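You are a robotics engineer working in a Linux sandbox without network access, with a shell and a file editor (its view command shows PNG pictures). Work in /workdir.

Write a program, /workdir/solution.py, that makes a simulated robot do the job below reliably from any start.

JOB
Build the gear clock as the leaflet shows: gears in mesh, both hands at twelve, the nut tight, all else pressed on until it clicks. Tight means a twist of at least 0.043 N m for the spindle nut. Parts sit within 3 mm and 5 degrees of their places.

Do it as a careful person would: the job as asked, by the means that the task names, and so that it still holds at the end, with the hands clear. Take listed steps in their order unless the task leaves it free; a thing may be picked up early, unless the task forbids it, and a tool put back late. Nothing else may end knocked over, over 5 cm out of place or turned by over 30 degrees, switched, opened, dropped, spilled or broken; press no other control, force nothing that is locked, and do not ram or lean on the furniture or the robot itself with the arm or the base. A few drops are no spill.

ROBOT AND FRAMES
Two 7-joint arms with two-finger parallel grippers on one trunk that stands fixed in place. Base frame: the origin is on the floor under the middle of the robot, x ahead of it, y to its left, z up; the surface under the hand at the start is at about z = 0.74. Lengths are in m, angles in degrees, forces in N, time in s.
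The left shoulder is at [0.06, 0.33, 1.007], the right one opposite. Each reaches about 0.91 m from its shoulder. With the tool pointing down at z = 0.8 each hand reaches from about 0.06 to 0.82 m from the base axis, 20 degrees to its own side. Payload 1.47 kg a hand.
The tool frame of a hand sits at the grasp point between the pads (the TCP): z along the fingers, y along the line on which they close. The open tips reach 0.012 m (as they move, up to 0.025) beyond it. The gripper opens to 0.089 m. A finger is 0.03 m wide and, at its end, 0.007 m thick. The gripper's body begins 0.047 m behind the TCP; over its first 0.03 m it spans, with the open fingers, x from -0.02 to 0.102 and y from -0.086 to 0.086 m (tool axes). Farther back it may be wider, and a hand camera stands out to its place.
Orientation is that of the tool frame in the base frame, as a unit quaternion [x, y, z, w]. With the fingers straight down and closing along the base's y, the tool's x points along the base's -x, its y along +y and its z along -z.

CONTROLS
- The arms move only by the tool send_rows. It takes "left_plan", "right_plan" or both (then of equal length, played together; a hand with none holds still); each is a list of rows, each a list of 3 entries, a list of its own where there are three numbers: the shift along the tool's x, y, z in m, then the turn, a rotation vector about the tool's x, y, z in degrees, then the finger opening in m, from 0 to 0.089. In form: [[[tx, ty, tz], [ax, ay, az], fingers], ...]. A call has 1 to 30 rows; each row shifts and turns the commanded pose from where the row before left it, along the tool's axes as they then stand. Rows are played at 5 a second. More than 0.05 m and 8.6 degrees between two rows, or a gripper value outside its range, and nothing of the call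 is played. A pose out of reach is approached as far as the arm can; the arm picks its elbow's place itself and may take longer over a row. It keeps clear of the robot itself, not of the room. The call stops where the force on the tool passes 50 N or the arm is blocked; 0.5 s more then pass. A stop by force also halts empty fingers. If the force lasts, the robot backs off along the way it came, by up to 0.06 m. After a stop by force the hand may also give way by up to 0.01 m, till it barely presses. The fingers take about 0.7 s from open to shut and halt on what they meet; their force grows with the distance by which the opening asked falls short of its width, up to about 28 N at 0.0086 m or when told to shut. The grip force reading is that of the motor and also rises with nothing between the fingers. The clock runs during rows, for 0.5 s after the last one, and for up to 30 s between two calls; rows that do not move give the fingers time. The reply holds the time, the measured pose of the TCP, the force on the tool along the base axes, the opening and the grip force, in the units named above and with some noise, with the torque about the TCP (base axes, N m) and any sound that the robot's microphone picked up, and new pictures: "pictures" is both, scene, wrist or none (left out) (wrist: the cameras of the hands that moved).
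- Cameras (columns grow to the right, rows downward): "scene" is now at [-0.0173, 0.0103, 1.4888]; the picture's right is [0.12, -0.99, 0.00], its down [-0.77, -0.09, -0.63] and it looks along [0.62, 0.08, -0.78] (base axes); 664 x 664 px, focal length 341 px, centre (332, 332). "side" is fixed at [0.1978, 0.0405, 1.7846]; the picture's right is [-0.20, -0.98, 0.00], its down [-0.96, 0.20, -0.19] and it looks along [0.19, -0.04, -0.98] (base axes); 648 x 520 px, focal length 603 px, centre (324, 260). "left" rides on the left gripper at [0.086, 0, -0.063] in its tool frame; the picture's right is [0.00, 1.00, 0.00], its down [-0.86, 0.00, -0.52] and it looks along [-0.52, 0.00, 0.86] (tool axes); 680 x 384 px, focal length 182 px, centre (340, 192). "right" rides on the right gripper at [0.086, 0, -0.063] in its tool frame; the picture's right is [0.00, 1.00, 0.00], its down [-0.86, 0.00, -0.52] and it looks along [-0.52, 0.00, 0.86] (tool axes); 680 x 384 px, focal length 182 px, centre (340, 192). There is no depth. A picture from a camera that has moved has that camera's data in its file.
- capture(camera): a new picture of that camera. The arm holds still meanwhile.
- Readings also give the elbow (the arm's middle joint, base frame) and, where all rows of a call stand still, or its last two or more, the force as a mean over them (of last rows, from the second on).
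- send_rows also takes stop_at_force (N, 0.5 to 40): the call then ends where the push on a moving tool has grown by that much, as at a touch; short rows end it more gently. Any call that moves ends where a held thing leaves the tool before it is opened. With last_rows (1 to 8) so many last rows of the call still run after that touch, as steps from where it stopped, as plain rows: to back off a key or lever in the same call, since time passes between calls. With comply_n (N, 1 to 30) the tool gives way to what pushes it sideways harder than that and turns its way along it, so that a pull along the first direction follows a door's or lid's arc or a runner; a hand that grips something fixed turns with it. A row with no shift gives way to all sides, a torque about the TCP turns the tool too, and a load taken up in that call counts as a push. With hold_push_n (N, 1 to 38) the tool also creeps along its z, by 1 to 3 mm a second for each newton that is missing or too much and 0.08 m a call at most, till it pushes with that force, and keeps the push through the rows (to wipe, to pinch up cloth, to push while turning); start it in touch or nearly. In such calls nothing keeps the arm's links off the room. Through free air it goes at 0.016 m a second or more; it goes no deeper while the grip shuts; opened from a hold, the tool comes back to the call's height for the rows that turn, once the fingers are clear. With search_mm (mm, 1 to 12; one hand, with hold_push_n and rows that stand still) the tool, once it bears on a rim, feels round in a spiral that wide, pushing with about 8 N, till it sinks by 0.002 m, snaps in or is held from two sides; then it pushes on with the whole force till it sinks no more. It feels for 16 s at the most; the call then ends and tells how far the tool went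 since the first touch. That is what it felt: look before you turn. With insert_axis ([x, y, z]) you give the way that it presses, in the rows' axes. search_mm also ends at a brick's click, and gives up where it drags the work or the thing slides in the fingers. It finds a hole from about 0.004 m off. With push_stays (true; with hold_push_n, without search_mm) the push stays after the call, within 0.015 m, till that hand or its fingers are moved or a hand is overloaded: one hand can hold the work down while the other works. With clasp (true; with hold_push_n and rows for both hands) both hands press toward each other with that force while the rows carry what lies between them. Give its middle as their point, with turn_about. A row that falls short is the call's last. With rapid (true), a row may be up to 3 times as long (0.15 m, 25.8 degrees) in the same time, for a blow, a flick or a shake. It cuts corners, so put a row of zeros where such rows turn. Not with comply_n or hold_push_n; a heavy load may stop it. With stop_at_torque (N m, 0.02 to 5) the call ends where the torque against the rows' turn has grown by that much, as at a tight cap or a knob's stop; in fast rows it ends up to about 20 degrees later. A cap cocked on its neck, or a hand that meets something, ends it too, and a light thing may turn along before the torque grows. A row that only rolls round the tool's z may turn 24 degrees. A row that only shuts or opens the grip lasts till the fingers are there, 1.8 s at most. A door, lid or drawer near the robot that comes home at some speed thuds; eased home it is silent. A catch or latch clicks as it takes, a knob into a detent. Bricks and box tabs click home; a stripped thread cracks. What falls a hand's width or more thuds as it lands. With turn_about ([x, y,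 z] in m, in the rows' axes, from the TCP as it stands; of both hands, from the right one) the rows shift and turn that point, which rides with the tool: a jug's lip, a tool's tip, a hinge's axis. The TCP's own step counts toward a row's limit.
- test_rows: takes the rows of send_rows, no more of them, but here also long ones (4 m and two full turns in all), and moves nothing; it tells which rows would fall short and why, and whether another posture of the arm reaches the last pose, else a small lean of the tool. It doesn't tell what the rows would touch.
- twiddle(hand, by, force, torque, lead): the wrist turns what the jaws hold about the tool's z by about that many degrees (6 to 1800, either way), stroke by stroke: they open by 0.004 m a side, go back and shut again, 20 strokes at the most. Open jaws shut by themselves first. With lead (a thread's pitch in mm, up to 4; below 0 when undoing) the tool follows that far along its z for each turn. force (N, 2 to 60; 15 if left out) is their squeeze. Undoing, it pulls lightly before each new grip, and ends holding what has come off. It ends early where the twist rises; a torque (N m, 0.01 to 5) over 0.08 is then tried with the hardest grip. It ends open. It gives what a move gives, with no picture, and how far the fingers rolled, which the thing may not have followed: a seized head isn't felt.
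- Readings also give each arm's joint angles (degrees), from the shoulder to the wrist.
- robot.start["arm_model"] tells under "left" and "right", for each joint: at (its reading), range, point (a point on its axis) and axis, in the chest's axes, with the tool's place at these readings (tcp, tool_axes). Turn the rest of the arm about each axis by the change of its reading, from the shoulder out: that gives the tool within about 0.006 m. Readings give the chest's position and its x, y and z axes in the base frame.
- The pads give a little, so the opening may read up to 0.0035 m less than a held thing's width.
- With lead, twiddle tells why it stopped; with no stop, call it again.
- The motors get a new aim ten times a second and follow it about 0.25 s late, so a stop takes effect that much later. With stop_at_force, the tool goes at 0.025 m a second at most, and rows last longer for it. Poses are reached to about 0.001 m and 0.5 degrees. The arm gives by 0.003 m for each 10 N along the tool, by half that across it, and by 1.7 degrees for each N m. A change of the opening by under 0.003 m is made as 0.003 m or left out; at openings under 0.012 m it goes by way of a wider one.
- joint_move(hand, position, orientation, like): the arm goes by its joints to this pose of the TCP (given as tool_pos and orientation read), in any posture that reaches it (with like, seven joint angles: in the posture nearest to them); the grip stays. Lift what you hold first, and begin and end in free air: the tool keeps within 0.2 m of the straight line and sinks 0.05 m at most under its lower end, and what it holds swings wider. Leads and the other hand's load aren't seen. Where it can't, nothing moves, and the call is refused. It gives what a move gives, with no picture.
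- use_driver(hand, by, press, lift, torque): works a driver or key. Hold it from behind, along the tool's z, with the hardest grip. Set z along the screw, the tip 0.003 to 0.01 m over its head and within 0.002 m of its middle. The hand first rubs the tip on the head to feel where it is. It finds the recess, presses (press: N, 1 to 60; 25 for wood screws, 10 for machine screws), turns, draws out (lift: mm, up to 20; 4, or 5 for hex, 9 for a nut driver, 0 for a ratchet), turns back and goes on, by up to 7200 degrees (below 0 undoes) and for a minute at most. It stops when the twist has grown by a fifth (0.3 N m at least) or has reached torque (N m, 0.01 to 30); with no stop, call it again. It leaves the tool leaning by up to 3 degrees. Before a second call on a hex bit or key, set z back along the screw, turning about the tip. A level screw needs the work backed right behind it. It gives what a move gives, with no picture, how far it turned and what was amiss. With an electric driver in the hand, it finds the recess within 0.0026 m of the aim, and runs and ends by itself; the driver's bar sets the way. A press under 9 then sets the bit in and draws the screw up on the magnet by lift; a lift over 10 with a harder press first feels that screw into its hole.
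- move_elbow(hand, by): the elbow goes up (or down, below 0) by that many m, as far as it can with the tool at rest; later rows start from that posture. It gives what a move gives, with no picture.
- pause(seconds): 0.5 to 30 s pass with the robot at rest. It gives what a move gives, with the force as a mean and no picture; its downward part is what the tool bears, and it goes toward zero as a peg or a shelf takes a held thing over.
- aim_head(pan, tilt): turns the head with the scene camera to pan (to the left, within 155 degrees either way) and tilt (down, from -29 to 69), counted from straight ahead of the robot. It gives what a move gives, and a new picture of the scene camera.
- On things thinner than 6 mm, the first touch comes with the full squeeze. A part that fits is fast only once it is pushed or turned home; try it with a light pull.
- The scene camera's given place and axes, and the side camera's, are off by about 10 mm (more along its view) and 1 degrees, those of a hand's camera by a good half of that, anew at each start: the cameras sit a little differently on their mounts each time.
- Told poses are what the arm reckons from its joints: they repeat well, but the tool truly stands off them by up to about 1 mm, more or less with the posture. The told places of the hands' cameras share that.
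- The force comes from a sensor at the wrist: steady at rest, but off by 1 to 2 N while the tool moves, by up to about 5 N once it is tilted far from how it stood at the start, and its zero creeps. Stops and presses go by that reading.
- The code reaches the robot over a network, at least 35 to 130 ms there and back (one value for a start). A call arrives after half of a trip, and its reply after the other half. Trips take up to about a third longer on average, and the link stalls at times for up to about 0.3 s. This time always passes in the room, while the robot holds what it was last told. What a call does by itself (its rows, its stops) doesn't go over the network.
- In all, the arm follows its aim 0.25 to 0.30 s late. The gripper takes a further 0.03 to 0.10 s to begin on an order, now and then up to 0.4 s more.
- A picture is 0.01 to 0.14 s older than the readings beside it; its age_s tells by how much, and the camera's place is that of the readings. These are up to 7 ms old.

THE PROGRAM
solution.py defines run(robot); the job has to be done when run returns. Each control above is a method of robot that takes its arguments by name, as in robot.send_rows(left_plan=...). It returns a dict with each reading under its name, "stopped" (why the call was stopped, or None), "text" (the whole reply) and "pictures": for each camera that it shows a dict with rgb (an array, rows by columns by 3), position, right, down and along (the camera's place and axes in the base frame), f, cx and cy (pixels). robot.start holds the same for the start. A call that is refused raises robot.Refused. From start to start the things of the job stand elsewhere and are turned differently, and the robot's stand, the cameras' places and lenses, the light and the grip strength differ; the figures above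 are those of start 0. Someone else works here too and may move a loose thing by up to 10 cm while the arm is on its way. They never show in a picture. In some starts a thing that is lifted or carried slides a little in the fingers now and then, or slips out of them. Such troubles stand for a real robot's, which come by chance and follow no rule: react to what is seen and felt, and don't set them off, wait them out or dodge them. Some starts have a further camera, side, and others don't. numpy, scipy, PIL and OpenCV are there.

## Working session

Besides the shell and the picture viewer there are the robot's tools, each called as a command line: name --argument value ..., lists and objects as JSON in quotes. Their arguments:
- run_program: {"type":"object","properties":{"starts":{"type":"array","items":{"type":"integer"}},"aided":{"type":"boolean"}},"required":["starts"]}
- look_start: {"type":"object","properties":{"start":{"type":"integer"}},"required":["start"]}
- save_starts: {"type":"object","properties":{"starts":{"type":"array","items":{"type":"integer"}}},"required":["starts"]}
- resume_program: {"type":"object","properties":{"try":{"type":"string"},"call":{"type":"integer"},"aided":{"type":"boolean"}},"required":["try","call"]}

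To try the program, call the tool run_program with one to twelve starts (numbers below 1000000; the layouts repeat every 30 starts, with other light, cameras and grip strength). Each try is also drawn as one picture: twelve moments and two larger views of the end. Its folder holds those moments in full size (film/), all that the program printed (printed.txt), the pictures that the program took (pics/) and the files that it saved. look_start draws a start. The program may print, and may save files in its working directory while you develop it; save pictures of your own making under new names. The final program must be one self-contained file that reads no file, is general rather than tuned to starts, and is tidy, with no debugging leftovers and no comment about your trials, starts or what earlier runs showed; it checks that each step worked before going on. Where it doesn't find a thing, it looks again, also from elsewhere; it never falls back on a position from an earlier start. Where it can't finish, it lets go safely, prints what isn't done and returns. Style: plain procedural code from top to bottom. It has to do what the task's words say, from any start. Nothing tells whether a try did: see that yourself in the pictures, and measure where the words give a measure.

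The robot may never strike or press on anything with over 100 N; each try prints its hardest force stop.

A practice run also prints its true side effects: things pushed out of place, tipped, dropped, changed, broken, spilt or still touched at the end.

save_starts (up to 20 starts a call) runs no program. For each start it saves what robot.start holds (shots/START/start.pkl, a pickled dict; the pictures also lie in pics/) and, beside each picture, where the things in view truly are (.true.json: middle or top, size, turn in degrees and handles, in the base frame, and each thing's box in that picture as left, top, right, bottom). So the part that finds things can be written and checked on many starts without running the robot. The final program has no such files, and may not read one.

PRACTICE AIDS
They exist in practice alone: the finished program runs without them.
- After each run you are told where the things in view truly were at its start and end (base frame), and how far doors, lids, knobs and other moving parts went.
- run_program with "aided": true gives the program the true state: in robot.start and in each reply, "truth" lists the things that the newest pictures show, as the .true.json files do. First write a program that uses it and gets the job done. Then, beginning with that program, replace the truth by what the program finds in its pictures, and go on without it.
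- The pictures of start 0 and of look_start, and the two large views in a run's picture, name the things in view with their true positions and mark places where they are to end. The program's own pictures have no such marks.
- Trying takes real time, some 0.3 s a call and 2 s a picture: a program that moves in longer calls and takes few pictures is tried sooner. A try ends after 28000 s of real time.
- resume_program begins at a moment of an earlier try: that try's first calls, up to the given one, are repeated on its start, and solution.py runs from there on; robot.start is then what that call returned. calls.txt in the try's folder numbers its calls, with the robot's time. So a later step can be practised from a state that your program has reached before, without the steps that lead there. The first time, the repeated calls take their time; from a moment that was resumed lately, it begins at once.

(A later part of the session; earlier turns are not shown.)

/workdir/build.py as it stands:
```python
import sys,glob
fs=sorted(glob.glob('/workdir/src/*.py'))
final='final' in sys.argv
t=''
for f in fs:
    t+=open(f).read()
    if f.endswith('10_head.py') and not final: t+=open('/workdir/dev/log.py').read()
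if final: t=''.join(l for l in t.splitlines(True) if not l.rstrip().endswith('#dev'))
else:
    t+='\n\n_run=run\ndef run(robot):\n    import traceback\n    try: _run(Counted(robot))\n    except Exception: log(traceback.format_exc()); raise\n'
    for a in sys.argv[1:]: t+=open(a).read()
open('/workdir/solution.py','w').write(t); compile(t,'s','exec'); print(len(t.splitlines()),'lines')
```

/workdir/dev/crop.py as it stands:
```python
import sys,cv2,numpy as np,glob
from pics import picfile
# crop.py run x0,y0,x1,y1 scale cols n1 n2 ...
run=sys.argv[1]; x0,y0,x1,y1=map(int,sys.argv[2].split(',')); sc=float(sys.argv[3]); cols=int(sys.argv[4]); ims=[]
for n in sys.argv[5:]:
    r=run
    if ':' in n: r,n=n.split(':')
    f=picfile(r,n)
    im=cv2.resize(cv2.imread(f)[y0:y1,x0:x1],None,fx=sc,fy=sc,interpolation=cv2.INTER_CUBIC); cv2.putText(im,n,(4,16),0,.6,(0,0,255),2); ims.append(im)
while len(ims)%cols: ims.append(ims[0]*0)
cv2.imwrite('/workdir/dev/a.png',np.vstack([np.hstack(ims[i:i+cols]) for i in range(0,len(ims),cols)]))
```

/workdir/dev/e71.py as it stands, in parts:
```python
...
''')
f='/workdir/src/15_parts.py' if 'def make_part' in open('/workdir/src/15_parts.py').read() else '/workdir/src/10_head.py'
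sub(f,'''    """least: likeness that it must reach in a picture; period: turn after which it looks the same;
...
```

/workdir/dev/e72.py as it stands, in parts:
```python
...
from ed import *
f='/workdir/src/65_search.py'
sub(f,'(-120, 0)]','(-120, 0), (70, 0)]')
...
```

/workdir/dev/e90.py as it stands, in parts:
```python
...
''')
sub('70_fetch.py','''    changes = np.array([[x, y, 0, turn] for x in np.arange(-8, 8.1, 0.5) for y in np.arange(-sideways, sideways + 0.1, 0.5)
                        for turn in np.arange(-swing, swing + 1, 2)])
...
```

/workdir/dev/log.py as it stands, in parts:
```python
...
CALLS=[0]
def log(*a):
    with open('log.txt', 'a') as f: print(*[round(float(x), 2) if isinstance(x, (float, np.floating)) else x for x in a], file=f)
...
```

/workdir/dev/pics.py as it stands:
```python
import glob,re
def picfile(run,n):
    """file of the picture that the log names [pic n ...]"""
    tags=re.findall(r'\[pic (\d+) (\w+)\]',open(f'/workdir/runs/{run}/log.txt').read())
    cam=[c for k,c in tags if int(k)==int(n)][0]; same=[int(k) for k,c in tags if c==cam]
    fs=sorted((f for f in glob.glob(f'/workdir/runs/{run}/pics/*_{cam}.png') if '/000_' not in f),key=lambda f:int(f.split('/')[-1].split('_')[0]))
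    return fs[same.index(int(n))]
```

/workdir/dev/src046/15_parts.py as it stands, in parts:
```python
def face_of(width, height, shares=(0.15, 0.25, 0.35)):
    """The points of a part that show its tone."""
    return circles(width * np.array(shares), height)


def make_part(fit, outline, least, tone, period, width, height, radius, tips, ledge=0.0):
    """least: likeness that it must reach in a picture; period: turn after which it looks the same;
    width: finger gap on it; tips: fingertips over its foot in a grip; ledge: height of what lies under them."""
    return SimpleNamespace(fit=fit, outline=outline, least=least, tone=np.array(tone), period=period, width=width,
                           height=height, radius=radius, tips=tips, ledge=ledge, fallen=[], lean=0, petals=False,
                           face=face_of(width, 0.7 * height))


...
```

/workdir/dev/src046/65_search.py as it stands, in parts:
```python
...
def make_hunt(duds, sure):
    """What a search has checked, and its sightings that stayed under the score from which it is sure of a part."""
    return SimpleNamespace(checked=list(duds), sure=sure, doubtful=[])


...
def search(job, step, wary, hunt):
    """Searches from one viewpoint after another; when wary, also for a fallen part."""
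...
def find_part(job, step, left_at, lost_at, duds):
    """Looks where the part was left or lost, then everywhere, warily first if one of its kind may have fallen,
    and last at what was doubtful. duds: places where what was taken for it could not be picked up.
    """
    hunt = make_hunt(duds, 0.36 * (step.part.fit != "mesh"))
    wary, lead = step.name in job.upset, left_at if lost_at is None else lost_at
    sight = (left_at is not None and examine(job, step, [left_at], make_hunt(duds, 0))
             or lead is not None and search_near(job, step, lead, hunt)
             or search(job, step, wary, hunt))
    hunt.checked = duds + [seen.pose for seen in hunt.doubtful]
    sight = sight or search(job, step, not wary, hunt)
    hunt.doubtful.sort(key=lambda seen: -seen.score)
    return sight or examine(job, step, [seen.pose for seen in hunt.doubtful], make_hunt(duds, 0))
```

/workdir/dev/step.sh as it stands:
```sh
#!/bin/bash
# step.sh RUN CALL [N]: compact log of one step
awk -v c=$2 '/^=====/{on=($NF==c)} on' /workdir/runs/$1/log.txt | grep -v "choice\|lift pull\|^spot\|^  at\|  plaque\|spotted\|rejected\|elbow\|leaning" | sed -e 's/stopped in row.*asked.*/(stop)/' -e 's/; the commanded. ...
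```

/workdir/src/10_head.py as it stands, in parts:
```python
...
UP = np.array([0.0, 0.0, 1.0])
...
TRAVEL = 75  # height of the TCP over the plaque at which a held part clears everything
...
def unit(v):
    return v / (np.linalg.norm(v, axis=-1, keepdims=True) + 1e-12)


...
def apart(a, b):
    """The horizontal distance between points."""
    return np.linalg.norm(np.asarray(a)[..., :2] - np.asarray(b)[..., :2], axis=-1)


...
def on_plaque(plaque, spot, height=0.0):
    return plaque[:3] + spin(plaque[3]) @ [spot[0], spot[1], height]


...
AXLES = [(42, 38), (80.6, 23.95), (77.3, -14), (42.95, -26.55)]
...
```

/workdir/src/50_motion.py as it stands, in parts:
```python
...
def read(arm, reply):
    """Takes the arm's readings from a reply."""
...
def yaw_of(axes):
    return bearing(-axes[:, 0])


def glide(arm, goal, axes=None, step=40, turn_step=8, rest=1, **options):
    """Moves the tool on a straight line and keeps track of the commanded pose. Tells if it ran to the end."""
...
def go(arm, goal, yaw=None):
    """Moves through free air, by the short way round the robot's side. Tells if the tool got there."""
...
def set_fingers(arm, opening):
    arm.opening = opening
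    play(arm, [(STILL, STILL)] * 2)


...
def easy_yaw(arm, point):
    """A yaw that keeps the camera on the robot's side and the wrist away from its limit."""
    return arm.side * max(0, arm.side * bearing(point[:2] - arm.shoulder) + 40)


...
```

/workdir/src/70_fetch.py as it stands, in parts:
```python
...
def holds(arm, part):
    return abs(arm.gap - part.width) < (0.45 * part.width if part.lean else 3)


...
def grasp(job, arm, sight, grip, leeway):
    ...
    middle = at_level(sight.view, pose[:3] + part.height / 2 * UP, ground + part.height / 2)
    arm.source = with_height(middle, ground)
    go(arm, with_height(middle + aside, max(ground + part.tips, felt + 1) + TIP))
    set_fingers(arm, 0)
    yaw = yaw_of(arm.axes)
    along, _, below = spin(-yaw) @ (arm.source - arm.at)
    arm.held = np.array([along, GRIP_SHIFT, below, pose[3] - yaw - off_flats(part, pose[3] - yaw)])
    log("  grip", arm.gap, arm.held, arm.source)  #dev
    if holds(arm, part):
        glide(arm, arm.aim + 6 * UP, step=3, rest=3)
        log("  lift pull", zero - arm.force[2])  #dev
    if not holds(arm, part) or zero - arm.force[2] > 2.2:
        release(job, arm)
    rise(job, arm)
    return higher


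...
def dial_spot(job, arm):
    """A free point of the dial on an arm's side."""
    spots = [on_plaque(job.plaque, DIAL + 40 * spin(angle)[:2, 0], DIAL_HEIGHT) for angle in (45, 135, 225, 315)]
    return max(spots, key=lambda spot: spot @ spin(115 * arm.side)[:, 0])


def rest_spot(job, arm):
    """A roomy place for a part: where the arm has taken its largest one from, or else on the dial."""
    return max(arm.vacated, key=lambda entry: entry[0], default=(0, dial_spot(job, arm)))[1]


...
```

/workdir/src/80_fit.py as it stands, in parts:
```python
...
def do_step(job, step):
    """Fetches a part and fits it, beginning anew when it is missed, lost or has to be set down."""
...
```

View /workdir/dev/a.png

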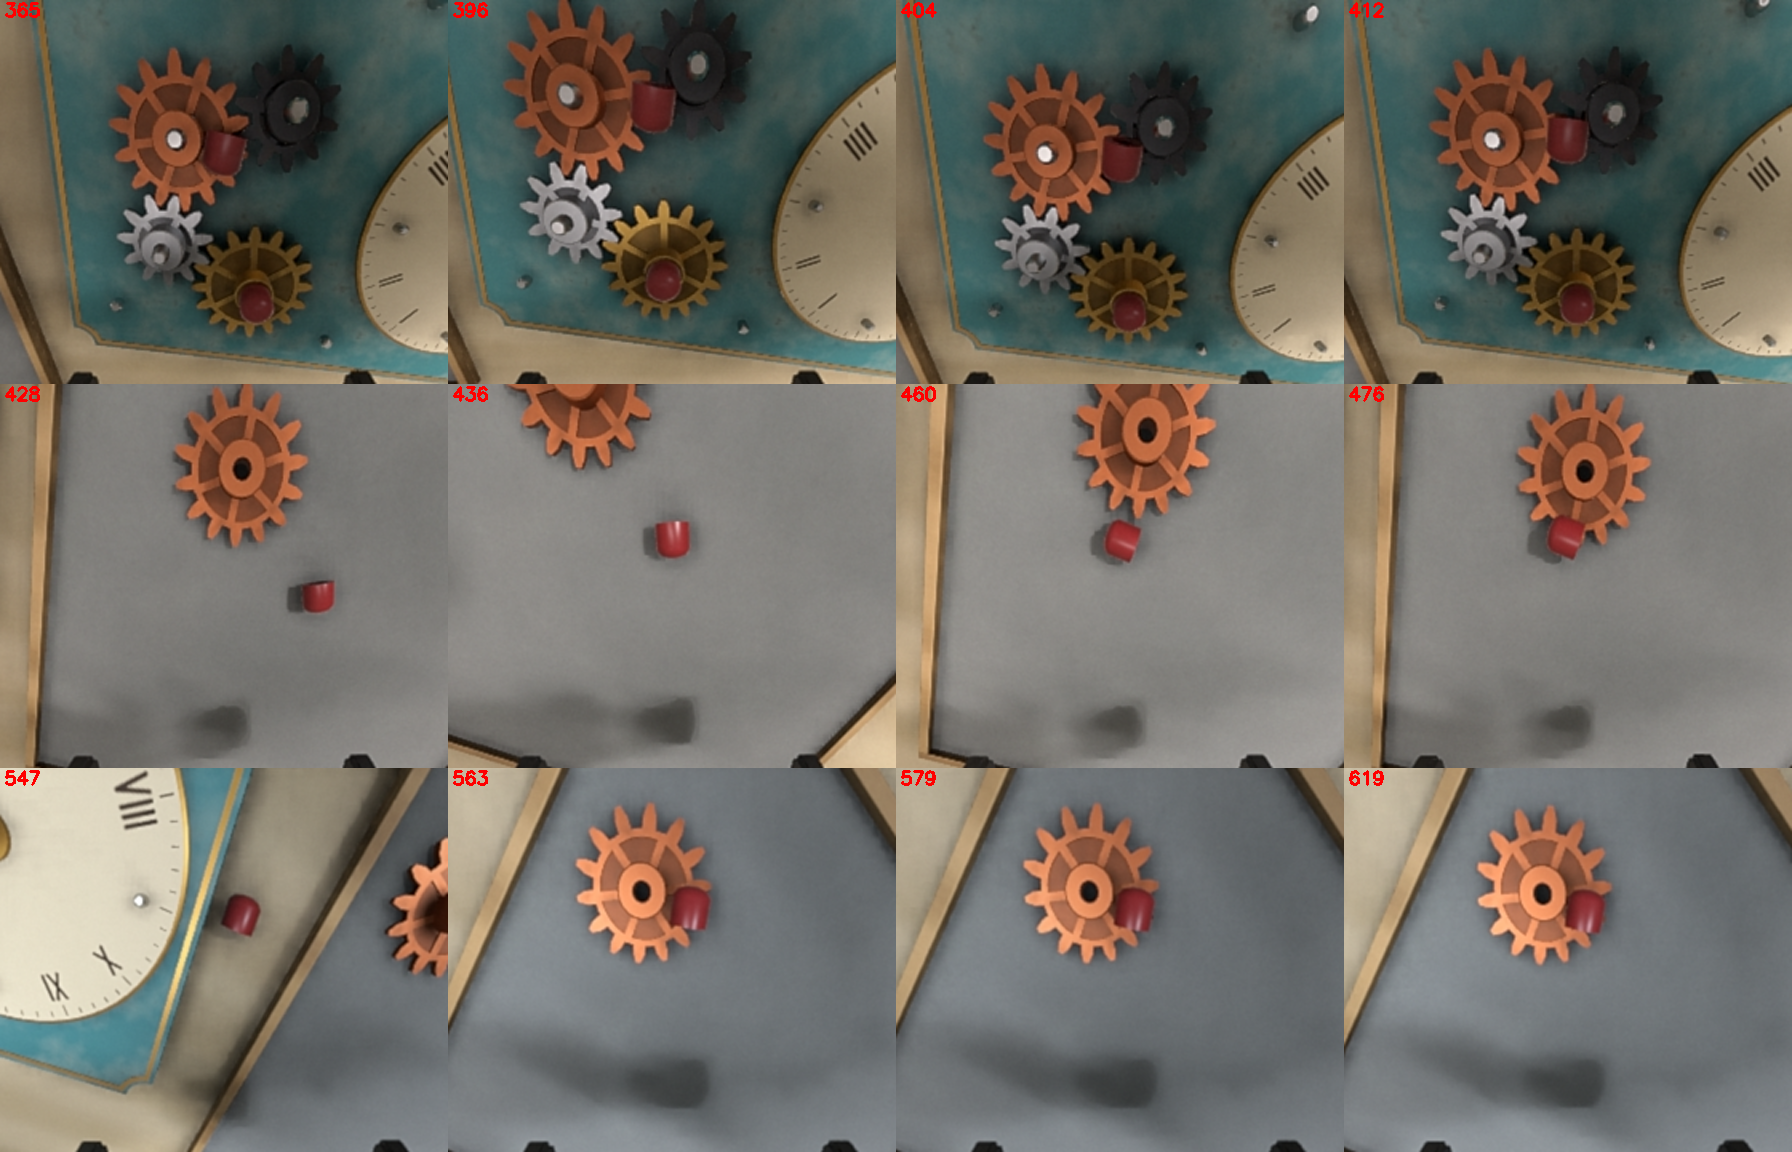

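```bash
cd /workdir; W=210 dev/step.sh 047_start5 366 10; echo; W=170 dev/step.sh 047_start5 1976 14; echo; W=150 dev/step.sh 047_start24 2030 22; echo; W=150 dev/step.sh 047_start1 757 6
```

```text
===== cap call 366| survey (0, 270) left WARY
373  identify [441.21 477.29 745.3 0. ] 0.63 0| felt 0.1 yaw 61.12 shift 0| grip 12.8 [ 0.84 0.6 -27.4 -61.08] [441.21 477.28 745.4 ]|TEST DROP cap [409.3 -24.3 833.6]|LOST 0.0 [409.3 -24.3 833.6]
394  identify [409.6 43. 763. -0. ] 0.51 72| felt 14.1 yaw 50.62 shift -10.5 X
402  identify [409.63 42.94 763. -0. ] 0.57 72| felt 5.1 yaw 106.61 shift 0| grip 14.7 [ 1.19 0.6 -32.1 -106.67] [409.63 42.94 758. ]|PUT DOWN [367.99 326.97 745.6 ] 106.61
418  identify [366.84 326.93 750.3 -0. ] 0.48 72| felt 13.2 yaw 37.43 shift 10.5 X
426  identify [366.59 326.79 750.3 -0. ] 0.47 72| felt 13.2 yaw 84.4 shift 10.5 X
434  identify [366.93 326.75 750.3 -0. ] 0.47 72| felt 11.7 yaw 120.39 shift 10.5| grip 12.0 [ 10.85 0.6 -38.5 -120.41] [366.93 326.75 745.3 ]|TIP OVER [391.18 189.18 760.3 ] 100.18 [0.9 0.19 0.54] [0.17 0.22 0
452  identify [391.67 195.85 754.3 96.88] 0.45 62| felt 0.3 yaw 98.98 shift 10.5| grip 12.8 [ 10.38 0.6 -27.9 -1.88] [391.66 195.81 760.6 ]|TIP OVER [391.18 189.18 760.3 ] 100.18 [ 0.04 -0.25 0.15] [-0.12 -0.25
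470  identify [390.16 194.01 754.3 -0. ] 0.58 0| felt 0.6 yaw 15.61 shift 0| grip 12.8 [ -0.31 0.6 -28. -15.74] [390.16 193.94 760.9 ]| held [ 0.22 0.19 -28. -15.74] change [ 0.52 -0.41 -0. -0. ] score 0.43| su

===== nut call 1976| survey (0, -270) right | felt -0.49 yaw -17.85 shift 0| grip 13.7 [ -0.41 0.6 -27.5 17.94] [ 474.8 -202.19 745. ]|TEST DROP nut [432.6 80.3 832.2]|LO
2001  identify [427.61 30.69 758.19 -36.61] 0.47 62| felt 17.71 yaw -119.54 shift 10.5 X
2009  identify [427.24 30.78 758.19 -35.56] 0.54 62| felt 14.51 yaw -104.51 shift 10.5 X
2017  identify [426.99 30.74 758.19 -35.76] 0.47 62| felt 4.31 yaw -3.49 shift -10.5| grip 17.2 [-11.27 0.6 -30.51 -31.97] [426.99 30.74 758.19] X
DRAG [426.99 30.74 758.19 -35.76] [426.99 70.74 758.19]| top 25.01| dragged [ 0.11 0.26 42.41] [0.3 1.3 0.7]
2033  identify none [434.81 50.96 758.19 131.88] -0.26
2041  identify [433.89 33.24 752.19 -56.81] 0.49 62| felt 26.11 yaw -75.83 shift 10.5 X
2049  identify [433.9 33.02 758.19 -56.69] 0.5 62| felt 23.81 yaw -117.85 shift 10.5 X
2057  identify [433.96 33.1 752.19 -53.65] 0.48 62| felt 24.61 yaw 14.16 shift 0 X
DRAG [433.96 33.1 758.19 -53.65] [427.02 72.49 758.19]| top 17.61| dragged [-0.02 -0.49 35.81] [0.5 1.3 0.5]
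2069  identify none [436.14 51.83 763.19 79.52] -0.18
2077  identify [433.53 33.01 758.19 -56.04] 0.5 62| felt 26.31 yaw -75.82 shift 10.5 X
2084  identify [433.48 32.87 758.19 -55.96] 0.54 62| felt 22.41 yaw -116.83 shift 10.5 X
2092  identify [433.47 32.87 758.19 -55.67] 0.49 62| felt 13.41 yaw 9.18 shift 0| grip 12.4 [ -0.03 0.6 -40.01 -64.85] [433.47 32.87 758.19] X

===== teal rose call 2030| survey (0, -270) right | felt -0.15 yaw -37.82 shift 0| grip 27.2 [ -0.4 0.6 -32.18 37.81] [ 553.99 -205.22 745.52]|TEST DR
2063  identify [507.59 -61.44 745.67 183.74] 0.24 62| doubtful
2067  identify [514.87 11.79 752.37 22.25] 0.22 62
2071  identify [569.6 10.72 758.37 -0. ] 0.16 72| doubtful
2079  identify none [564.13 -2.9 752.37 85.27] 0.13| survey (0, -270) right WARY
2094  identify [496.64 -61.89 739.67 -2.95] 0.16 62| doubtful| survey (-90, 170) left WARY
2101  identify [531.57 233.61 750.67 -26.56] 0.38 62| felt 12.43 yaw 8.45 shift 10.5 X
2109  identify [533.37 232.18 752.37 -24.59] 0.34 62| felt -0.05 yaw 64.32 shift 0| grip 0.0 [ 0.33 0.6 -27.98 -89.11] [533.38 232.18 758.32] X
2125  identify none [556.37 93.43 752.37 0. ] 0.05
2129  identify [509.81 -61.87 739.67 176.62] 0.34 62| doubtful
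2133  identify none [575.09 93.24 752.37 269.72] -0.05
2137  identify none [513.06 25.06 763.37 -13.38] 0.03
2145  identify none [532.08 96.67 752.37 -0. ] 0.12
2149  identify [570.9 10.13 758.37 0. ] 0.17 72| doubtful
2153  identify [571.01 10.03 752.37 -0. ] 0.18 72| doubtful
2157  identify [510.89 24.46 752.37 -5.11] 0.26 62| doubtful| survey (-90, 170) left WARY
2164  identify [530.32 222.33 739.67 -4.13] 0.55 62| felt 12.75 yaw 7.1 shift 10.5 X
2172  identify [528.75 220.84 758.37 -4.81] 0.37 62| felt -0.15 yaw 80.89 shift 0| grip 0.0 [ 0.26 0.6 -27.58 -85.57] [528.76 220.84 758.22] X
2188  identify [507.06 -62.13 739.67 177.45] 0.3 62| doubtful
2192  identify [515.24 13. 752.37 14.26] 0.17 62
2196  identify none [569.42 10.88 758.37 -0. ] 0.14
2204  identify none [534.95 111.48 763.37 -0. ] 0.06

===== pearl call 757| survey (0, -270) right WARY
763  identify [ 401.29 -194.43 745.33 0. ] 0.77 0| felt -0.63 yaw -16.34 shift 0| grip 11.9 [ 0.14 0.6 -27.7 16.44] [ 401.33 -194.44 744.7 ]|TEST DROP
784  identify [433.4 -75.35 754.33 -0. ] 0.4 0
788  identify [389.36 -74.18 760.33 132.77] 0.25 62| doubtful
792  identify [464.04 -17.16 754.33 0. ] 0.4 0
796  identify none [462.35 -43.94 754.33 250.19] 0.23
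```

```bash
cd /workdir; python3 - <<'E'
import glob,re,collections
import numpy as np
d=collections.defaultdict(list)
for f in sorted(glob.glob('runs/0[34]*/log.txt')):
    t=open(f).read()
    for s in t.split('===== ')[1:]:
        name=s.split(' call')[0]; lean=None
        for l in s.split('\n'):
            m=re.search(r'identify \[.*?\] \S+ (\d+)',l)
            if m: lean=int(m[1])
            if 'survey' in l and 'WARY' not in l: lean=0
            m=re.match(r'  grip (\S+)',l)
            if m and lean and float(m[1])>3: d[(name.split()[-1],lean)].append(float(m[1]))
for k,v in sorted(d.items()):
    v=np.array(v); h=collections.Counter(np.round(v*2)/2); print(k,len(v),' '.join('%g:%d'%x for x in sorted(h.items())))
E
```

```text
('cap', 62) 141 9:1 11.5:2 12:46 12.5:23 13:61 13.5:2 14.5:2 15:2 15.5:1 16:1
('cap', 72) 20 12:1 12.5:2 13:14 13.5:1 14.5:1 15.5:1
('nut', 62) 34 12.5:1 13.5:2 14:29 16.5:1 17:1
('nut', 72) 6 8:1 8.5:1 13:1 13.5:1 14:1 15.5:1
('pearl', 62) 184 4:5 5:2 5.5:1 6.5:1 8.5:1 11:2 11.5:31 12:76 12.5:2 13:1 13.5:7 14:28 14.5:11 15:8 15.5:7 16:1
('pearl', 72) 4 11.5:1 12:1 13:1 16:1
('rose', 62) 208 3.5:5 4:1 4.5:5 5:13 5.5:3 6.5:1 8:4 8.5:1 9:2 10:1 12:1 13:1 14:1 15.5:1 19.5:1 20:8 20.5:26 21:31 21.5:3 22:5 24:1 25:5 25.5:4 26:2 26.5:9 27:9 27.5:33 28:15 28.5:6 29:4 29.5:5 30:1
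('rose', 72) 74 6:3 11.5:1 12:2 25.5:6 26:1 26.5:3 27:4 27.5:26 28:11 28.5:2 29:7 29.5:7 30.5:1
```

```bash
cd /workdir/dev; python3 crop.py 047_start5 200,0,480,240 1.6 4 394 418 2001 2041 047_start24:2059 047_start24:2063 047_start24:2101 047_start24:2164; grep -A12 "TEST DROP teal" ../runs/047_start24/log.txt | cut -c1-140;  grep -E "TEST DROP pearl" ../runs/047_start1/log.txt | cut -c1-140; W=300 ./step.sh 047_start24 2030 1
```

```text
TEST DROP teal rose [546.1   3.7 833.1]
LOST 0.0 [546.1   3.7 833.1]
  [pic 2059 left]
  at [591.5, 8.5, 813.2, np.float64(6.1881099474058745), 88.8] lean 51.69
   spotted [609.82   7.37 758.37  -0.  ] 0.12 0
   spotted [594.61  70.49 758.37   0.  ] 0.13 0
   spotted [507.58 -61.93 745.67 168.64] 0.36 62
   spotted [565.11   8.54 758.37   0.  ] 0.1 72
   spotted [542.73  50.89 758.37  -0.  ] 0.06 0
   spotted [513.56   9.72 758.37  14.5 ] 0.15 62
   spotted [528.16  75.93 758.37   0.  ] 0.08 72
   spotted [635.86  31.11 758.37 154.58] 0.09 62
   spotted [601.13   7.98 758.37   0.  ] 0.08 0
TEST DROP pearl [405.5 -33.1 832.8]
TEST DROP pearl [461.3 -34.9 833.4]
TEST DROP pearl [ 410.7 -266.2  832.8]
TEST DROP pearl [378.9 -69.2 832.9]
===== teal rose call 2030| survey (0, -270) right | felt -0.15 yaw -37.82 shift 0| grip 27.2 [ -0.4 0.6 -32.18 37.81] [ 553.99 -205.22 745.52]|TEST DROP teal rose [546.1 3.7 833.1]|LOST 0.0 [546.1 3.7 833.1]
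```

View /workdir/dev/a.png

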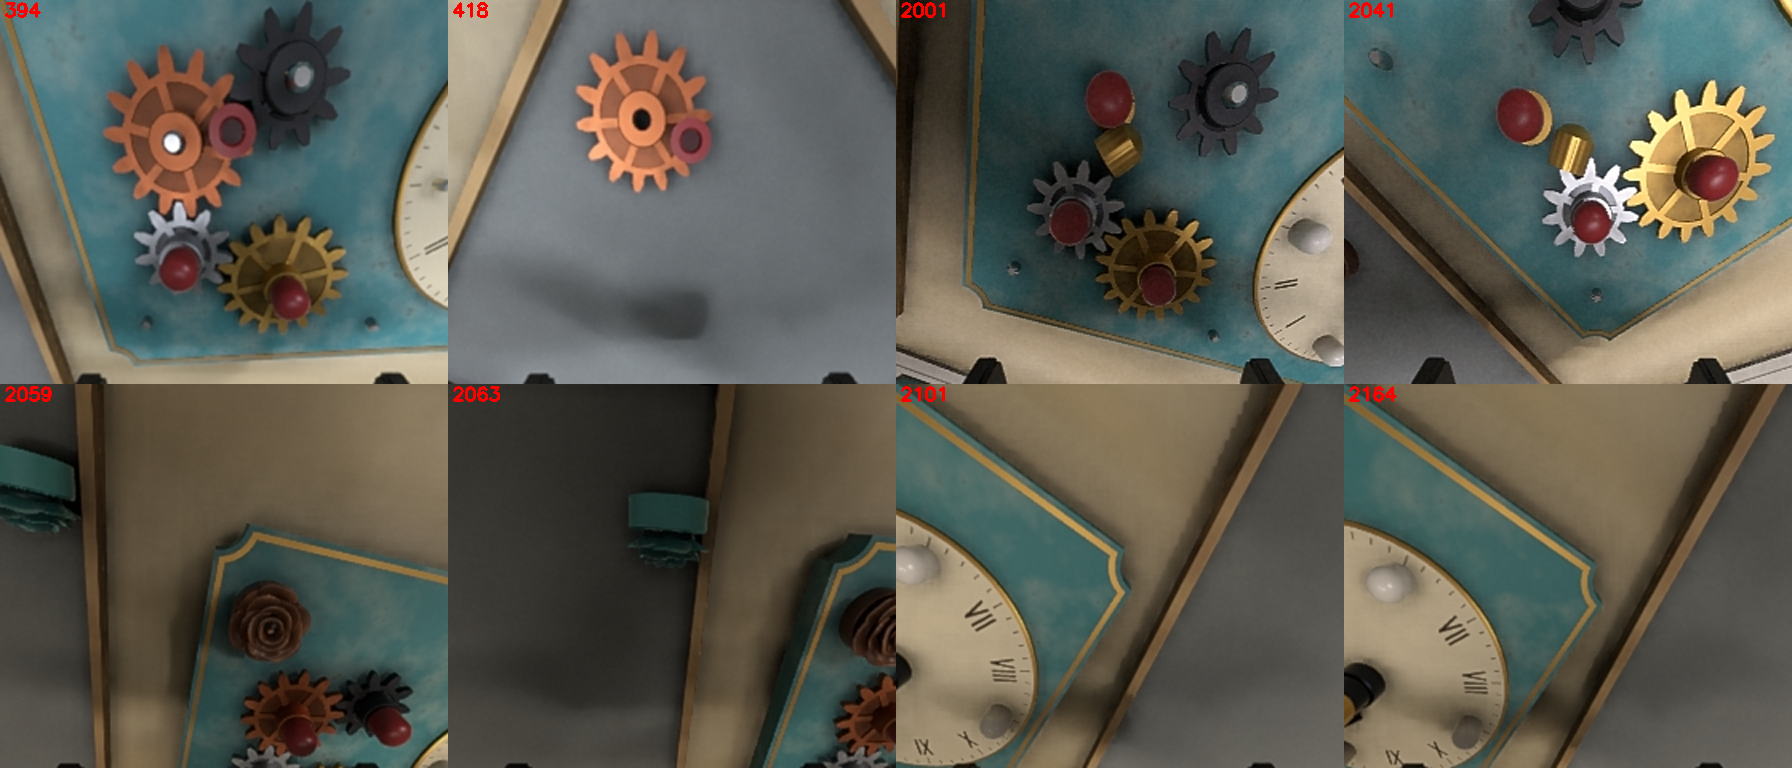

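```bash
cd /workdir; python3 - <<'E'
import glob,re,collections
import numpy as np
d=collections.defaultdict(list)
for f in sorted(glob.glob('runs/0[34]*/log.txt')):
    t=open(f).read()
    for s in t.split('===== ')[1:]:
        name=s.split(' call')[0]; lean=0
        for l in s.split('\n'):
            m=re.search(r'identify \[.*?\] \S+ (\d+)',l)
            if m: lean=int(m[1])
            if 'survey' in l and 'WARY' not in l: lean=0
            m=re.match(r'  grip (\S+)',l)
            if m and not lean and float(m[1])>3: d[name if 'hand' in name else name.split()[-1]].append(float(m[1]))
for k,v in sorted(d.items()):
    v=np.array(v); h=collections.Counter(np.round(v*2)/2); print(k,len(v),' '.join('%g:%d'%x for x in sorted(h.items())))
E
cat dev/res.py dev/b_pearl.py; cat runs/047_start5/calls.txt | sed -n 386,396p | cut -c1-150
```

```text
cap 492 11.5:3 12:21 12.5:147 13:318 13.5:1 14.5:1 16:1
gear 383 14.5:74 15:106 15.5:80 16:122 16.5:1
hour hand 106 13:1 13.5:5 15.5:90 16:8 16.5:1 17:1
minute hand 110 9:10 12.5:25 13:64 13.5:10 16.5:1
nut 112 6:1 8.5:6 13.5:50 14:54 16.5:1
pearl 473 11:3 11.5:113 12:341 13.5:1 14.5:4 15:4 15.5:2 16:5
rose 447 10.5:1 11.5:1 22.5:2 23:1 25:1 25.5:2 26:1 26.5:11 27:55 27.5:191 28:75 28.5:42 29:50 29.5:14
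"""res.py RUN CALL [body.py]: builds a solution.py that goes on from that call of that run."""
import sys,re,subprocess,numpy as np,os
run,call=sys.argv[1],int(sys.argv[2]); L=open(f'/workdir/runs/{run}/log.txt').read().splitlines()
res={}; plaque=None; idx=-1; arm='left'
for l in L:
    m=re.match(r'  \[pic (\d+) (\w+)',l)
    if m:
        if int(m.group(1))>call: break
        arm=m.group(2)
    if l.startswith('====='):
        if int(l.split()[-1])>call: break
        idx+=1
    if l.startswith('RESULT'): res[l.split()[1]]=eval(l[l.index('['):])
    if l.startswith('  plaque') and float(l.split()[-1])>25: plaque=[float(x) for x in re.search(r'\[(.*?)\]',l).group(1).split()]
body=open(sys.argv[3]).read() if len(sys.argv)>3 else 'def body(job):\n    build(job)\n'
open('/workdir/dev/x_res.py','w').write(f'''
{body}
def run(robot):
    import traceback
    robot=Counted(robot); CALLS[0]={call}
    job=make_job(robot); job.plaque=np.array({plaque}); res={res}; job.centre=job.plaque[:2]
    for arm in job.arms:
        arm.mount=np.array(res[arm.name][4:10]); arm.white=np.array(res[arm.name][10:]); log("RESULT",arm.name,res[arm.name])
        if arm.name=="{arm}": job.arm=arm
        arm.park=np.array([420,job.plaque[1]+470*arm.side,job.plaque[2]+220])
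    for s in job.steps[:{idx}]: s.done=True; s.yaw=0
    job.index={idx}
    try: body(job)
    except Exception: log(traceback.format_exc()); raise
''')
os.chdir('/workdir'); subprocess.run(['python3','build.py','dev/x_res.py']); print('step',idx,arm,plaque)
def body(job):
    step=job.steps[job.index]; job.upset.add(step.name)
    for a in job.arms: a.vacated=[(20,np.r_[VAC[a.name],job.plaque[2]-TRAY_DEPTH])]
    fp=globals()['find_part']; first=[1]
    def find(job,step,left_at,lost_at,duds):
        if first: first.pop(); left_at=np.r_[AT,job.plaque[2],0]
        return fp(job,step,left_at,lost_at,duds)
    globals()['find_part']=find
    rise(job,job.arm); log("=====", step.name, "call", CALLS[0]); log("RESULT done",do_step(job,step))
AT=[488,-97.6]; VAC=dict(left=[418,177],right=[402,-245])
386 591.1 s send_rows
387 592.3 s send_rows
388 593.5 s send_rows
389 595.0 s send_rows
390 595.1 s capture
391 596.9 s send_rows
392 598.4 s send_rows
393 599.8 s send_rows
394 599.9 s capture
395 602.3 s send_rows
396 604.5 s send_rows
```

```bash
cd /workdir; cat > dev/e91.py <<'E'
def sub(f,a,b,n=1):
    p='/workdir/src/'+f; t=open(p).read(); assert t.count(a)==n,(f,a,t.count(a)); open(p,'w').write(t.replace(a,b))
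sub('15_parts.py','''                           face=face_of(width, 0.7 * height))''','''                           face=face_of(width, 0.7 * height), size=max(width, height))''') if 'face=face_of(width, 0.7 * height))' in open('/workdir/src/15_parts.py').read() else sub('10_head.py','''                           face=face_of(width, 0.7 * height))''','''                           face=face_of(width, 0.7 * height), size=max(width, height))''')
sub('70_fetch.py','''    if holds(arm, part):
        glide(arm, arm.aim + 6 * UP, step=3, rest=3)
        log("  lift pull", zero - arm.force[2])  #dev
    if not holds(arm, part) or zero - arm.force[2] > 2.2:
''','''    alone = holds(arm, part) and arm.gap < part.size + 1
    if alone:
        glide(arm, arm.aim + 6 * UP, step=3, rest=3)
        log("  lift pull", zero - arm.force[2])  #dev
    if not alone or not holds(arm, part) or zero - arm.force[2] > 2.2:
''')
sub('70_fetch.py','''    """A roomy place for a part: where the arm has taken its largest one from, or else on the dial."""
    return max(arm.vacated, key=lambda entry: entry[0], default=(0, dial_spot(job, arm)))[1]
''','''    """A new and roomy place for the held part: where the arm has taken a large one from, or else on the dial."""
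    places = [(radius, spot) for radius, spot in arm.vacated if apart(spot, arm.source) > 30]
    return max(places, key=lambda entry: entry[0], default=(0, dial_spot(job, arm)))[1]
''')
sub('65_search.py','''hunt = make_hunt(duds, 0.36 * (step.part.fit != "mesh"))''','''hunt = make_hunt(duds, (0.36 - 0.05 * len(duds)) * (step.part.fit != "mesh"))''')
E
python3 dev/e91.py
cat > dev/x_tortc.py <<'E'
def body(job):
    rng=np.random.default_rng(int(job.plaque[0]*10)+SEED); carry=globals()['carry_over_pin']; dropped=[]
    def clumsy(job,arm,step):
        key=id(step)
        if dropped.count(key)>1 or step.name!='cap': return carry(job,arm,step)
        dropped.append(key); goal=on_plaque(job.plaque,np.mean(AXLES,0)+rng.uniform(-28,28,2),TRAVEL)
        way=unit(goal-arm.aim); go(arm,goal-44*way,easy_yaw(arm,goal)); yaw=yaw_of(arm.aim_axes)
        plan=[[(arm.aim_axes.T@way*.008).tolist(),[0,0,0],0 if i<3 else step.part.width/1000+.02] for i in range(6)]
        read(arm,arm.robot.send_rows(**{arm.name+'_plan':plan})); arm.aim,arm.aim_axes=arm.at,arm.axes
        log('TEST DROP',step.name,arm.at); arm.lost_at=arm.at; go(arm,arm.aim,yaw); set_fingers(arm,0)
        return False
    globals()['carry_over_pin']=clumsy
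    for s in job.steps[:7]:
        log("=====", s.name, "call", CALLS[0]); s.done=do_step(job,s)
        if not s.done: log("STEP failed"); break
SEED=1
_build=build
def _b(job):
    global build
    build=_build; body(job)
build=_b
E
python3 build.py dev/x_tortc.py
```

```text
1825 lines
```

run_program --starts '[2,5,9,15,19,27]'

```text
start 2: the program ran to its end; ended at 1199 s after 708 calls; force stops 0; side effects: none; picture: runs/048_start2/film.png
truly, at the start (base frame, m): clock plaque middle [0.483, 0.008, 0.764], turned -100.0 degrees; brass gear middle [0.418, 0.227, 0.752], turned 22.0 degrees; silver gear middle [0.416, 0.307, 0.752], turned -13.0 degrees; copper gear middle [0.498, 0.309, 0.752], turned 8.0 degrees; black gear middle [0.5, 0.227, 0.752], turned -20.0 degrees; red axle cap middle [0.4, 0.377, 0.752], turned -90.0 degrees; red axle cap middle [0.446, 0.377, 0.752], turned -90.0 degrees; red axle cap middle [0.492, 0.377, 0.752], turned -90.0 degrees; red axle cap middle [0.538, 0.377, 0.752], turned -90.0 degrees; hour pearl middle [0.402, -0.195, 0.753], turned -90.0 degrees; hour pearl middle [0.402, -0.247, 0.753], turned -90.0 degrees; hour pearl middle [0.402, -0.299, 0.753], turned -90.0 degrees; hour pearl middle [0.402, -0.351, 0.753], turned -90.0 degrees; cream rose stud middle [0.456, -0.249, 0.756], turned -90.0 degrees; pink rose stud middle [0.456, -0.365, 0.756], turned -90.0 degrees; brown rose stud middle [0.456, -0.191, 0.756], turned -90.0 degrees
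truly, at the end (base frame, m): clock plaque middle [0.483, 0.008, 0.764], turned -100.0 degrees; brass gear middle [0.513, -0.04, 0.766], turned 2.0 degrees; silver gear middle [0.492, -0.076, 0.766], turned -68.0 degrees; copper gear middle [0.455, -0.066, 0.766], turned -22.0 degrees; black gear middle [0.449, -0.03, 0.766], turned -32.0 degrees; red axle cap middle [0.492, -0.075, 0.779], turned 93.0 degrees; red axle cap middle [0.446, -0.049, 0.769], turned 128.0 degrees; red axle cap middle [0.513, -0.04, 0.779], turned -161.0 degrees; red axle cap middle [0.455, -0.066, 0.779], turned -28.0 degrees; hour pearl middle [0.402, -0.195, 0.753], turned -90.0 degrees; hour pearl middle [0.402, -0.247, 0.753], turned -90.0 degrees; hour pearl middle [0.402, -0.299, 0.753], turned -90.0 degrees; hour pearl middle [0.402, -0.351, 0.753], turned -90.0 degrees; cream rose stud middle [0.456, -0.249, 0.756], turned -90.0 degrees; pink rose stud middle [0.456, -0.365, 0.756], turned -90.0 degrees; brown rose stud middle [0.456, -0.191, 0.756], turned -90.0 degrees
Not done: cap, pearl, pearl, pearl, pearl, hour hand, minute hand, nut, cream rose, pink rose, brown rose, teal rose

start 5: the program ran to its end; ended at 1029 s after 628 calls; force stops 0; side effects: none; picture: runs/048_start5/film.png
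truly, at the start (base frame, m): clock plaque middle [0.421, 0.105, 0.764], turned -86.0 degrees; brass gear middle [0.368, 0.327, 0.752], turned 22.0 degrees; silver gear middle [0.366, 0.407, 0.752], turned -13.0 degrees; copper gear middle [0.448, 0.409, 0.752], turned 8.0 degrees; black gear middle [0.45, 0.327, 0.752], turned -20.0 degrees; red axle cap middle [0.35, 0.477, 0.752], turned -90.0 degrees; red axle cap middle [0.396, 0.477, 0.752], turned -90.0 degrees; red axle cap middle [0.442, 0.477, 0.752], turned -90.0 degrees; red axle cap middle [0.488, 0.477, 0.752], turned -90.0 degrees; hour pearl middle [0.352, -0.095, 0.753], turned -90.0 degrees; hour pearl middle [0.352, -0.147, 0.753], turned -90.0 degrees; hour pearl middle [0.352, -0.199, 0.753], turned -90.0 degrees; hour pearl middle [0.352, -0.251, 0.753], turned -90.0 degrees; cream rose stud middle [0.406, -0.149, 0.756], turned -90.0 degrees; pink rose stud middle [0.406, -0.265, 0.756], turned -90.0 degrees; brown rose stud middle [0.406, -0.091, 0.756], turned -90.0 degrees
truly, at the end (base frame, m): clock plaque middle [0.421, 0.105, 0.764], turned -86.0 degrees; brass gear middle [0.462, 0.065, 0.766], turned -14.0 degrees; silver gear middle [0.45, 0.025, 0.766], turned -77.0 degrees; copper gear middle [0.412, 0.026, 0.766], turned -17.0 degrees; black gear middle [0.397, 0.06, 0.766], turned -49.0 degrees; red axle cap middle [0.432, 0.015, 0.769], turned -45.0 degrees; red axle cap middle [0.45, 0.026, 0.779], turned 13.0 degrees; red axle cap middle [0.462, 0.065, 0.779], turned -150.0 degrees; red axle cap middle [0.412, 0.027, 0.779], turned 30.0 degrees; hour pearl middle [0.352, -0.095, 0.753], turned -90.0 degrees; hour pearl middle [0.352, -0.147, 0.753], turned -90.0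 degrees; hour pearl middle [0.352, -0.199, 0.753], turned -90.0 degrees; hour pearl middle [0.352, -0.251, 0.753], turned -90.0 degrees; cream rose stud middle [0.406, -0.149, 0.756], turned -90.0 degrees; pink rose stud middle [0.406, -0.265, 0.756], turned -90.0 degrees; brown rose stud middle [0.406, -0.091, 0.756], turned -90.0 degrees
Not done: cap, pearl, pearl, pearl, pearl, hour hand, minute hand, nut, cream rose, pink rose, brown rose, teal rose

start 9: the program ran to its end; ended at 972 s after 574 calls; force stops 0; side effects: none; picture: runs/048_start9/film.png
truly, at the start (base frame, m): clock plaque middle [0.469, -0.045, 0.764], turned 157.0 degrees; brass gear middle [0.426, 0.187, 0.752], turned 16.0 degrees; silver gear middle [0.432, 0.267, 0.752], turned -19.0 degrees; copper gear middle [0.513, 0.261, 0.752], turned 2.0 degrees; black gear middle [0.507, 0.179, 0.752], turned -26.0 degrees; red axle cap middle [0.422, 0.338, 0.752], turned -96.0 degrees; red axle cap middle [0.468, 0.334, 0.752], turned -96.0 degrees; red axle cap middle [0.514, 0.329, 0.752], turned -96.0 degrees; red axle cap middle [0.56, 0.325, 0.752], turned -96.0 degrees; hour pearl middle [0.4, -0.242, 0.753], turned -88.0 degrees; hour pearl middle [0.401, -0.294, 0.753], turned -88.0 degrees; hour pearl middle [0.403, -0.346, 0.753], turned -88.0 degrees; hour pearl middle [0.404, -0.398, 0.753], turned -88.0 degrees; cream rose stud middle [0.455, -0.294, 0.756], turned -88.0 degrees; pink rose stud middle [0.458, -0.41, 0.756], turned -88.0 degrees; brown rose stud middle [0.453, -0.236, 0.756], turned -88.0 degrees
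truly, at the end (base frame, m): clock plaque middle [0.469, -0.045, 0.764], turned 157.0 degrees; brass gear middle [0.416, -0.064, 0.766], turned -20.0 degrees; silver gear middle [0.385, -0.036, 0.766], turned -90.0 degrees; copper gear middle [0.403, -0.002, 0.766], turned 15.0 degrees; black gear middle [0.44, -0.004, 0.766], turned -40.0 degrees; red axle cap middle [0.403, -0.002, 0.779], turned 105.0 degrees; red axle cap middle [0.437, 0.171, 0.752], turned -46.0 degrees; red axle cap middle [0.416, -0.064, 0.779], turned -134.0 degrees; red axle cap middle [0.386, -0.036, 0.779], turned 177.0 degrees; hour pearl middle [0.4, -0.242, 0.753], turned -88.0 degrees; hour pearl middle [0.401, -0.294, 0.753], turned -88.0 degrees; hour pearl middle [0.403, -0.346, 0.753], turned -88.0 degrees; hour pearl middle [0.404, -0.398, 0.753], turned -88.0 degrees; cream rose stud middle [0.455, -0.294, 0.756], turned -88.0 degrees; pink rose stud middle [0.458, -0.41, 0.756], turned -88.0 degrees; brown rose stud middle [0.453, -0.236, 0.756], turned -88.0 degrees
Not done: cap, pearl, pearl, pearl, pearl, hour hand, minute hand, nut, cream rose, pink rose, brown rose, teal rose

start 15: the program ran to its end; ended at 1899 s after 1170 calls; force stops 0; side effects: none; picture: runs/048_start15/film.png
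truly, at the start (base frame, m): clock plaque middle [0.492, -0.035, 0.764], turned -91.0 degrees; brass gear middle [0.363, 0.176, 0.752], turned 19.0 degrees; silver gear middle [0.365, 0.256, 0.752], turned -16.0 degrees; copper gear middle [0.447, 0.254, 0.752], turned 5.0 degrees; black gear middle [0.445, 0.172, 0.752], turned -23.0 degrees; red axle cap middle [0.352, 0.327, 0.752], turned -93.0 degrees; red axle cap middle [0.398, 0.324, 0.752], turned -93.0 degrees; red axle cap middle [0.444, 0.322, 0.752], turned -93.0 degrees; red axle cap middle [0.49, 0.32, 0.752], turned -93.0 degrees; hour pearl middle [0.355, -0.24, 0.753], turned -94.0 degrees; hour pearl middle [0.352, -0.292, 0.753], turned -94.0 degrees; hour pearl middle [0.348, -0.344, 0.753], turned -94.0 degrees; hour pearl middle [0.345, -0.396, 0.753], turned -94.0 degrees; cream rose stud middle [0.405, -0.297, 0.756], turned -94.0 degrees; pink rose stud middle [0.397, -0.413, 0.756], turned -94.0 degrees; brown rose stud middle [0.409, -0.239, 0.756], turned -94.0 degrees
truly, at the end (base frame, m): clock plaque middle [0.492, -0.035, 0.764], turned -91.0 degrees; brass gear middle [0.529, -0.078, 0.766], turned 26.0 degrees; silver gear middle [0.515, -0.116, 0.766], turned -45.0 degrees; copper gear middle [0.477, -0.112, 0.766], turned -25.0 degrees; black gear middle [0.465, -0.078, 0.766], turned -41.0 degrees; red axle cap middle [0.472, -0.098, 0.769], turned -102.0 degrees; red axle cap middle [0.53, -0.078, 0.779], turned -124.0 degrees; red axle cap middle [0.477, -0.112, 0.779], turned 13.0 degrees; red axle cap middle [0.515, -0.116, 0.779], turned 51.0 degrees; hour pearl middle [0.355, -0.24, 0.753], turned -94.0 degrees; hour pearl middle [0.352, -0.292, 0.753], turned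 -94.0 degrees; hour pearl middle [0.348, -0.344, 0.753], turned -94.0 degrees; hour pearl middle [0.345, -0.396, 0.753], turned -94.0 degrees; cream rose stud middle [0.405, -0.297, 0.756], turned -94.0 degrees; pink rose stud middle [0.397, -0.413, 0.756], turned -94.0 degrees; brown rose stud middle [0.409, -0.239, 0.756], turned -94.0 degrees
Not done: cap, pearl, pearl, pearl, pearl, hour hand, minute hand, nut, cream rose, pink rose, brown rose, teal rose

start 19: the program ran to its end; ended at 1316 s after 760 calls; force stops 0; side effects: none; picture: runs/048_start19/film.png
truly, at the start (base frame, m): clock plaque middle [0.48, -0.001, 0.764], turned -90.0 degrees; brass gear middle [0.368, 0.227, 0.752], turned 22.0 degrees; silver gear middle [0.366, 0.307, 0.752], turned -13.0 degrees; copper gear middle [0.448, 0.309, 0.752], turned 8.0 degrees; black gear middle [0.45, 0.227, 0.752], turned -20.0 degrees; red axle cap middle [0.35, 0.377, 0.752], turned -90.0 degrees; red axle cap middle [0.396, 0.377, 0.752], turned -90.0 degrees; red axle cap middle [0.442, 0.377, 0.752], turned -90.0 degrees; red axle cap middle [0.488, 0.377, 0.752], turned -90.0 degrees; hour pearl middle [0.352, -0.195, 0.753], turned -90.0 degrees; hour pearl middle [0.352, -0.247, 0.753], turned -90.0 degrees; hour pearl middle [0.352, -0.299, 0.753], turned -90.0 degrees; hour pearl middle [0.352, -0.351, 0.753], turned -90.0 degrees; cream rose stud middle [0.406, -0.249, 0.756], turned -90.0 degrees; pink rose stud middle [0.406, -0.365, 0.756], turned -90.0 degrees; brown rose stud middle [0.406, -0.191, 0.756], turned -90.0 degrees
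truly, at the end (base frame, m): clock plaque middle [0.48, -0.001, 0.764], turned -90.0 degrees; brass gear middle [0.518, -0.043, 0.766], turned 25.0 degrees; silver gear middle [0.504, -0.082, 0.766], turned -75.0 degrees; copper gear middle [0.466, -0.079, 0.766], turned -29.0 degrees; black gear middle [0.453, -0.044, 0.766], turned -37.0 degrees; red axle cap middle [0.504, -0.082, 0.779], turned -163.0 degrees; red axle cap middle [0.396, 0.377, 0.752], turned -90.0 degrees; red axle cap middle [0.466, -0.079, 0.779], turned 111.0 degrees; red axle cap middle [0.518, -0.043, 0.779], turned -32.0 degrees; hour pearl middle [0.352, -0.195, 0.753], turned -90.0 degrees; hour pearl middle [0.352, -0.247, 0.753], turned -90.0 degrees; hour pearl middle [0.352, -0.299, 0.753], turned -90.0 degrees; hour pearl middle [0.352, -0.351, 0.753], turned -90.0 degrees; cream rose stud middle [0.406, -0.249, 0.756], turned -90.0 degrees; pink rose stud middle [0.406, -0.365, 0.756], turned -90.0 degrees; brown rose stud middle [0.406, -0.191, 0.756], turned -90.0 degrees
Not done: cap, pearl, pearl, pearl, pearl, hour hand, minute hand, nut, cream rose, pink rose, brown rose, teal rose

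start 27: the program ran to its end; ended at 1457 s after 876 calls; force stops 0; side effects: none; picture: runs/048_start27/film.png
truly, at the start (base frame, m): clock plaque middle [0.485, -0.035, 0.764], turned -99.0 degrees; brass gear middle [0.418, 0.177, 0.752], turned 22.0 degrees; silver gear middle [0.416, 0.257, 0.752], turned -13.0 degrees; copper gear middle [0.498, 0.259, 0.752], turned 8.0 degrees; black gear middle [0.5, 0.177, 0.752], turned -20.0 degrees; red axle cap middle [0.4, 0.327, 0.752], turned -90.0 degrees; red axle cap middle [0.446, 0.327, 0.752], turned -90.0 degrees; red axle cap middle [0.492, 0.327, 0.752], turned -90.0 degrees; red axle cap middle [0.538, 0.327, 0.752], turned -90.0 degrees; hour pearl middle [0.402, -0.245, 0.753], turned -90.0 degrees; hour pearl middle [0.402, -0.297, 0.753], turned -90.0 degrees; hour pearl middle [0.402, -0.349, 0.753], turned -90.0 degrees; hour pearl middle [0.402, -0.401, 0.753], turned -90.0 degrees; cream rose stud middle [0.456, -0.299, 0.756], turned -90.0 degrees; pink rose stud middle [0.456, -0.415, 0.756], turned -90.0 degrees; brown rose stud middle [0.456, -0.241, 0.756], turned -90.0 degrees
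truly, at the end (base frame, m): clock plaque middle [0.485, -0.035, 0.764], turned -99.0 degrees; brass gear middle [0.516, -0.082, 0.766], turned 22.0 degrees; silver gear middle [0.497, -0.118, 0.766], turned -25.0 degrees; copper gear middle [0.459, -0.109, 0.766], turned -27.0 degrees; black gear middle [0.452, -0.073, 0.766], turned -26.0 degrees; red axle cap middle [0.48, 0.024, 0.767], turned 80.0 degrees; red axle cap middle [0.496, -0.118, 0.779], turned -157.0 degrees; red axle cap middle [0.459, -0.109, 0.779], turned 101.0 degrees; red axle cap middle [0.516, -0.082, 0.779], turned -124.0 degrees; hour pearl middle [0.402, -0.245, 0.753], turned -90.0 degrees; hour pearl middle [0.402, -0.297, 0.753], turned -90.0 degrees; hour pearl middle [0.402, -0.349, 0.753], turned -90.0 degrees; hour pearl middle [0.402, -0.401, 0.753], turned -90.0 degrees; cream rose stud middle [0.456, -0.299, 0.756], turned -90.0 degrees; pink rose stud middle [0.456, -0.415, 0.756], turned -90.0 degrees; brown rose stud middle [0.456, -0.241, 0.756], turned -90.0 degrees
Not done: cap, pearl, pearl, pearl, pearl, hour hand, minute hand, nut, cream rose, pink rose, brown rose, teal rose
```

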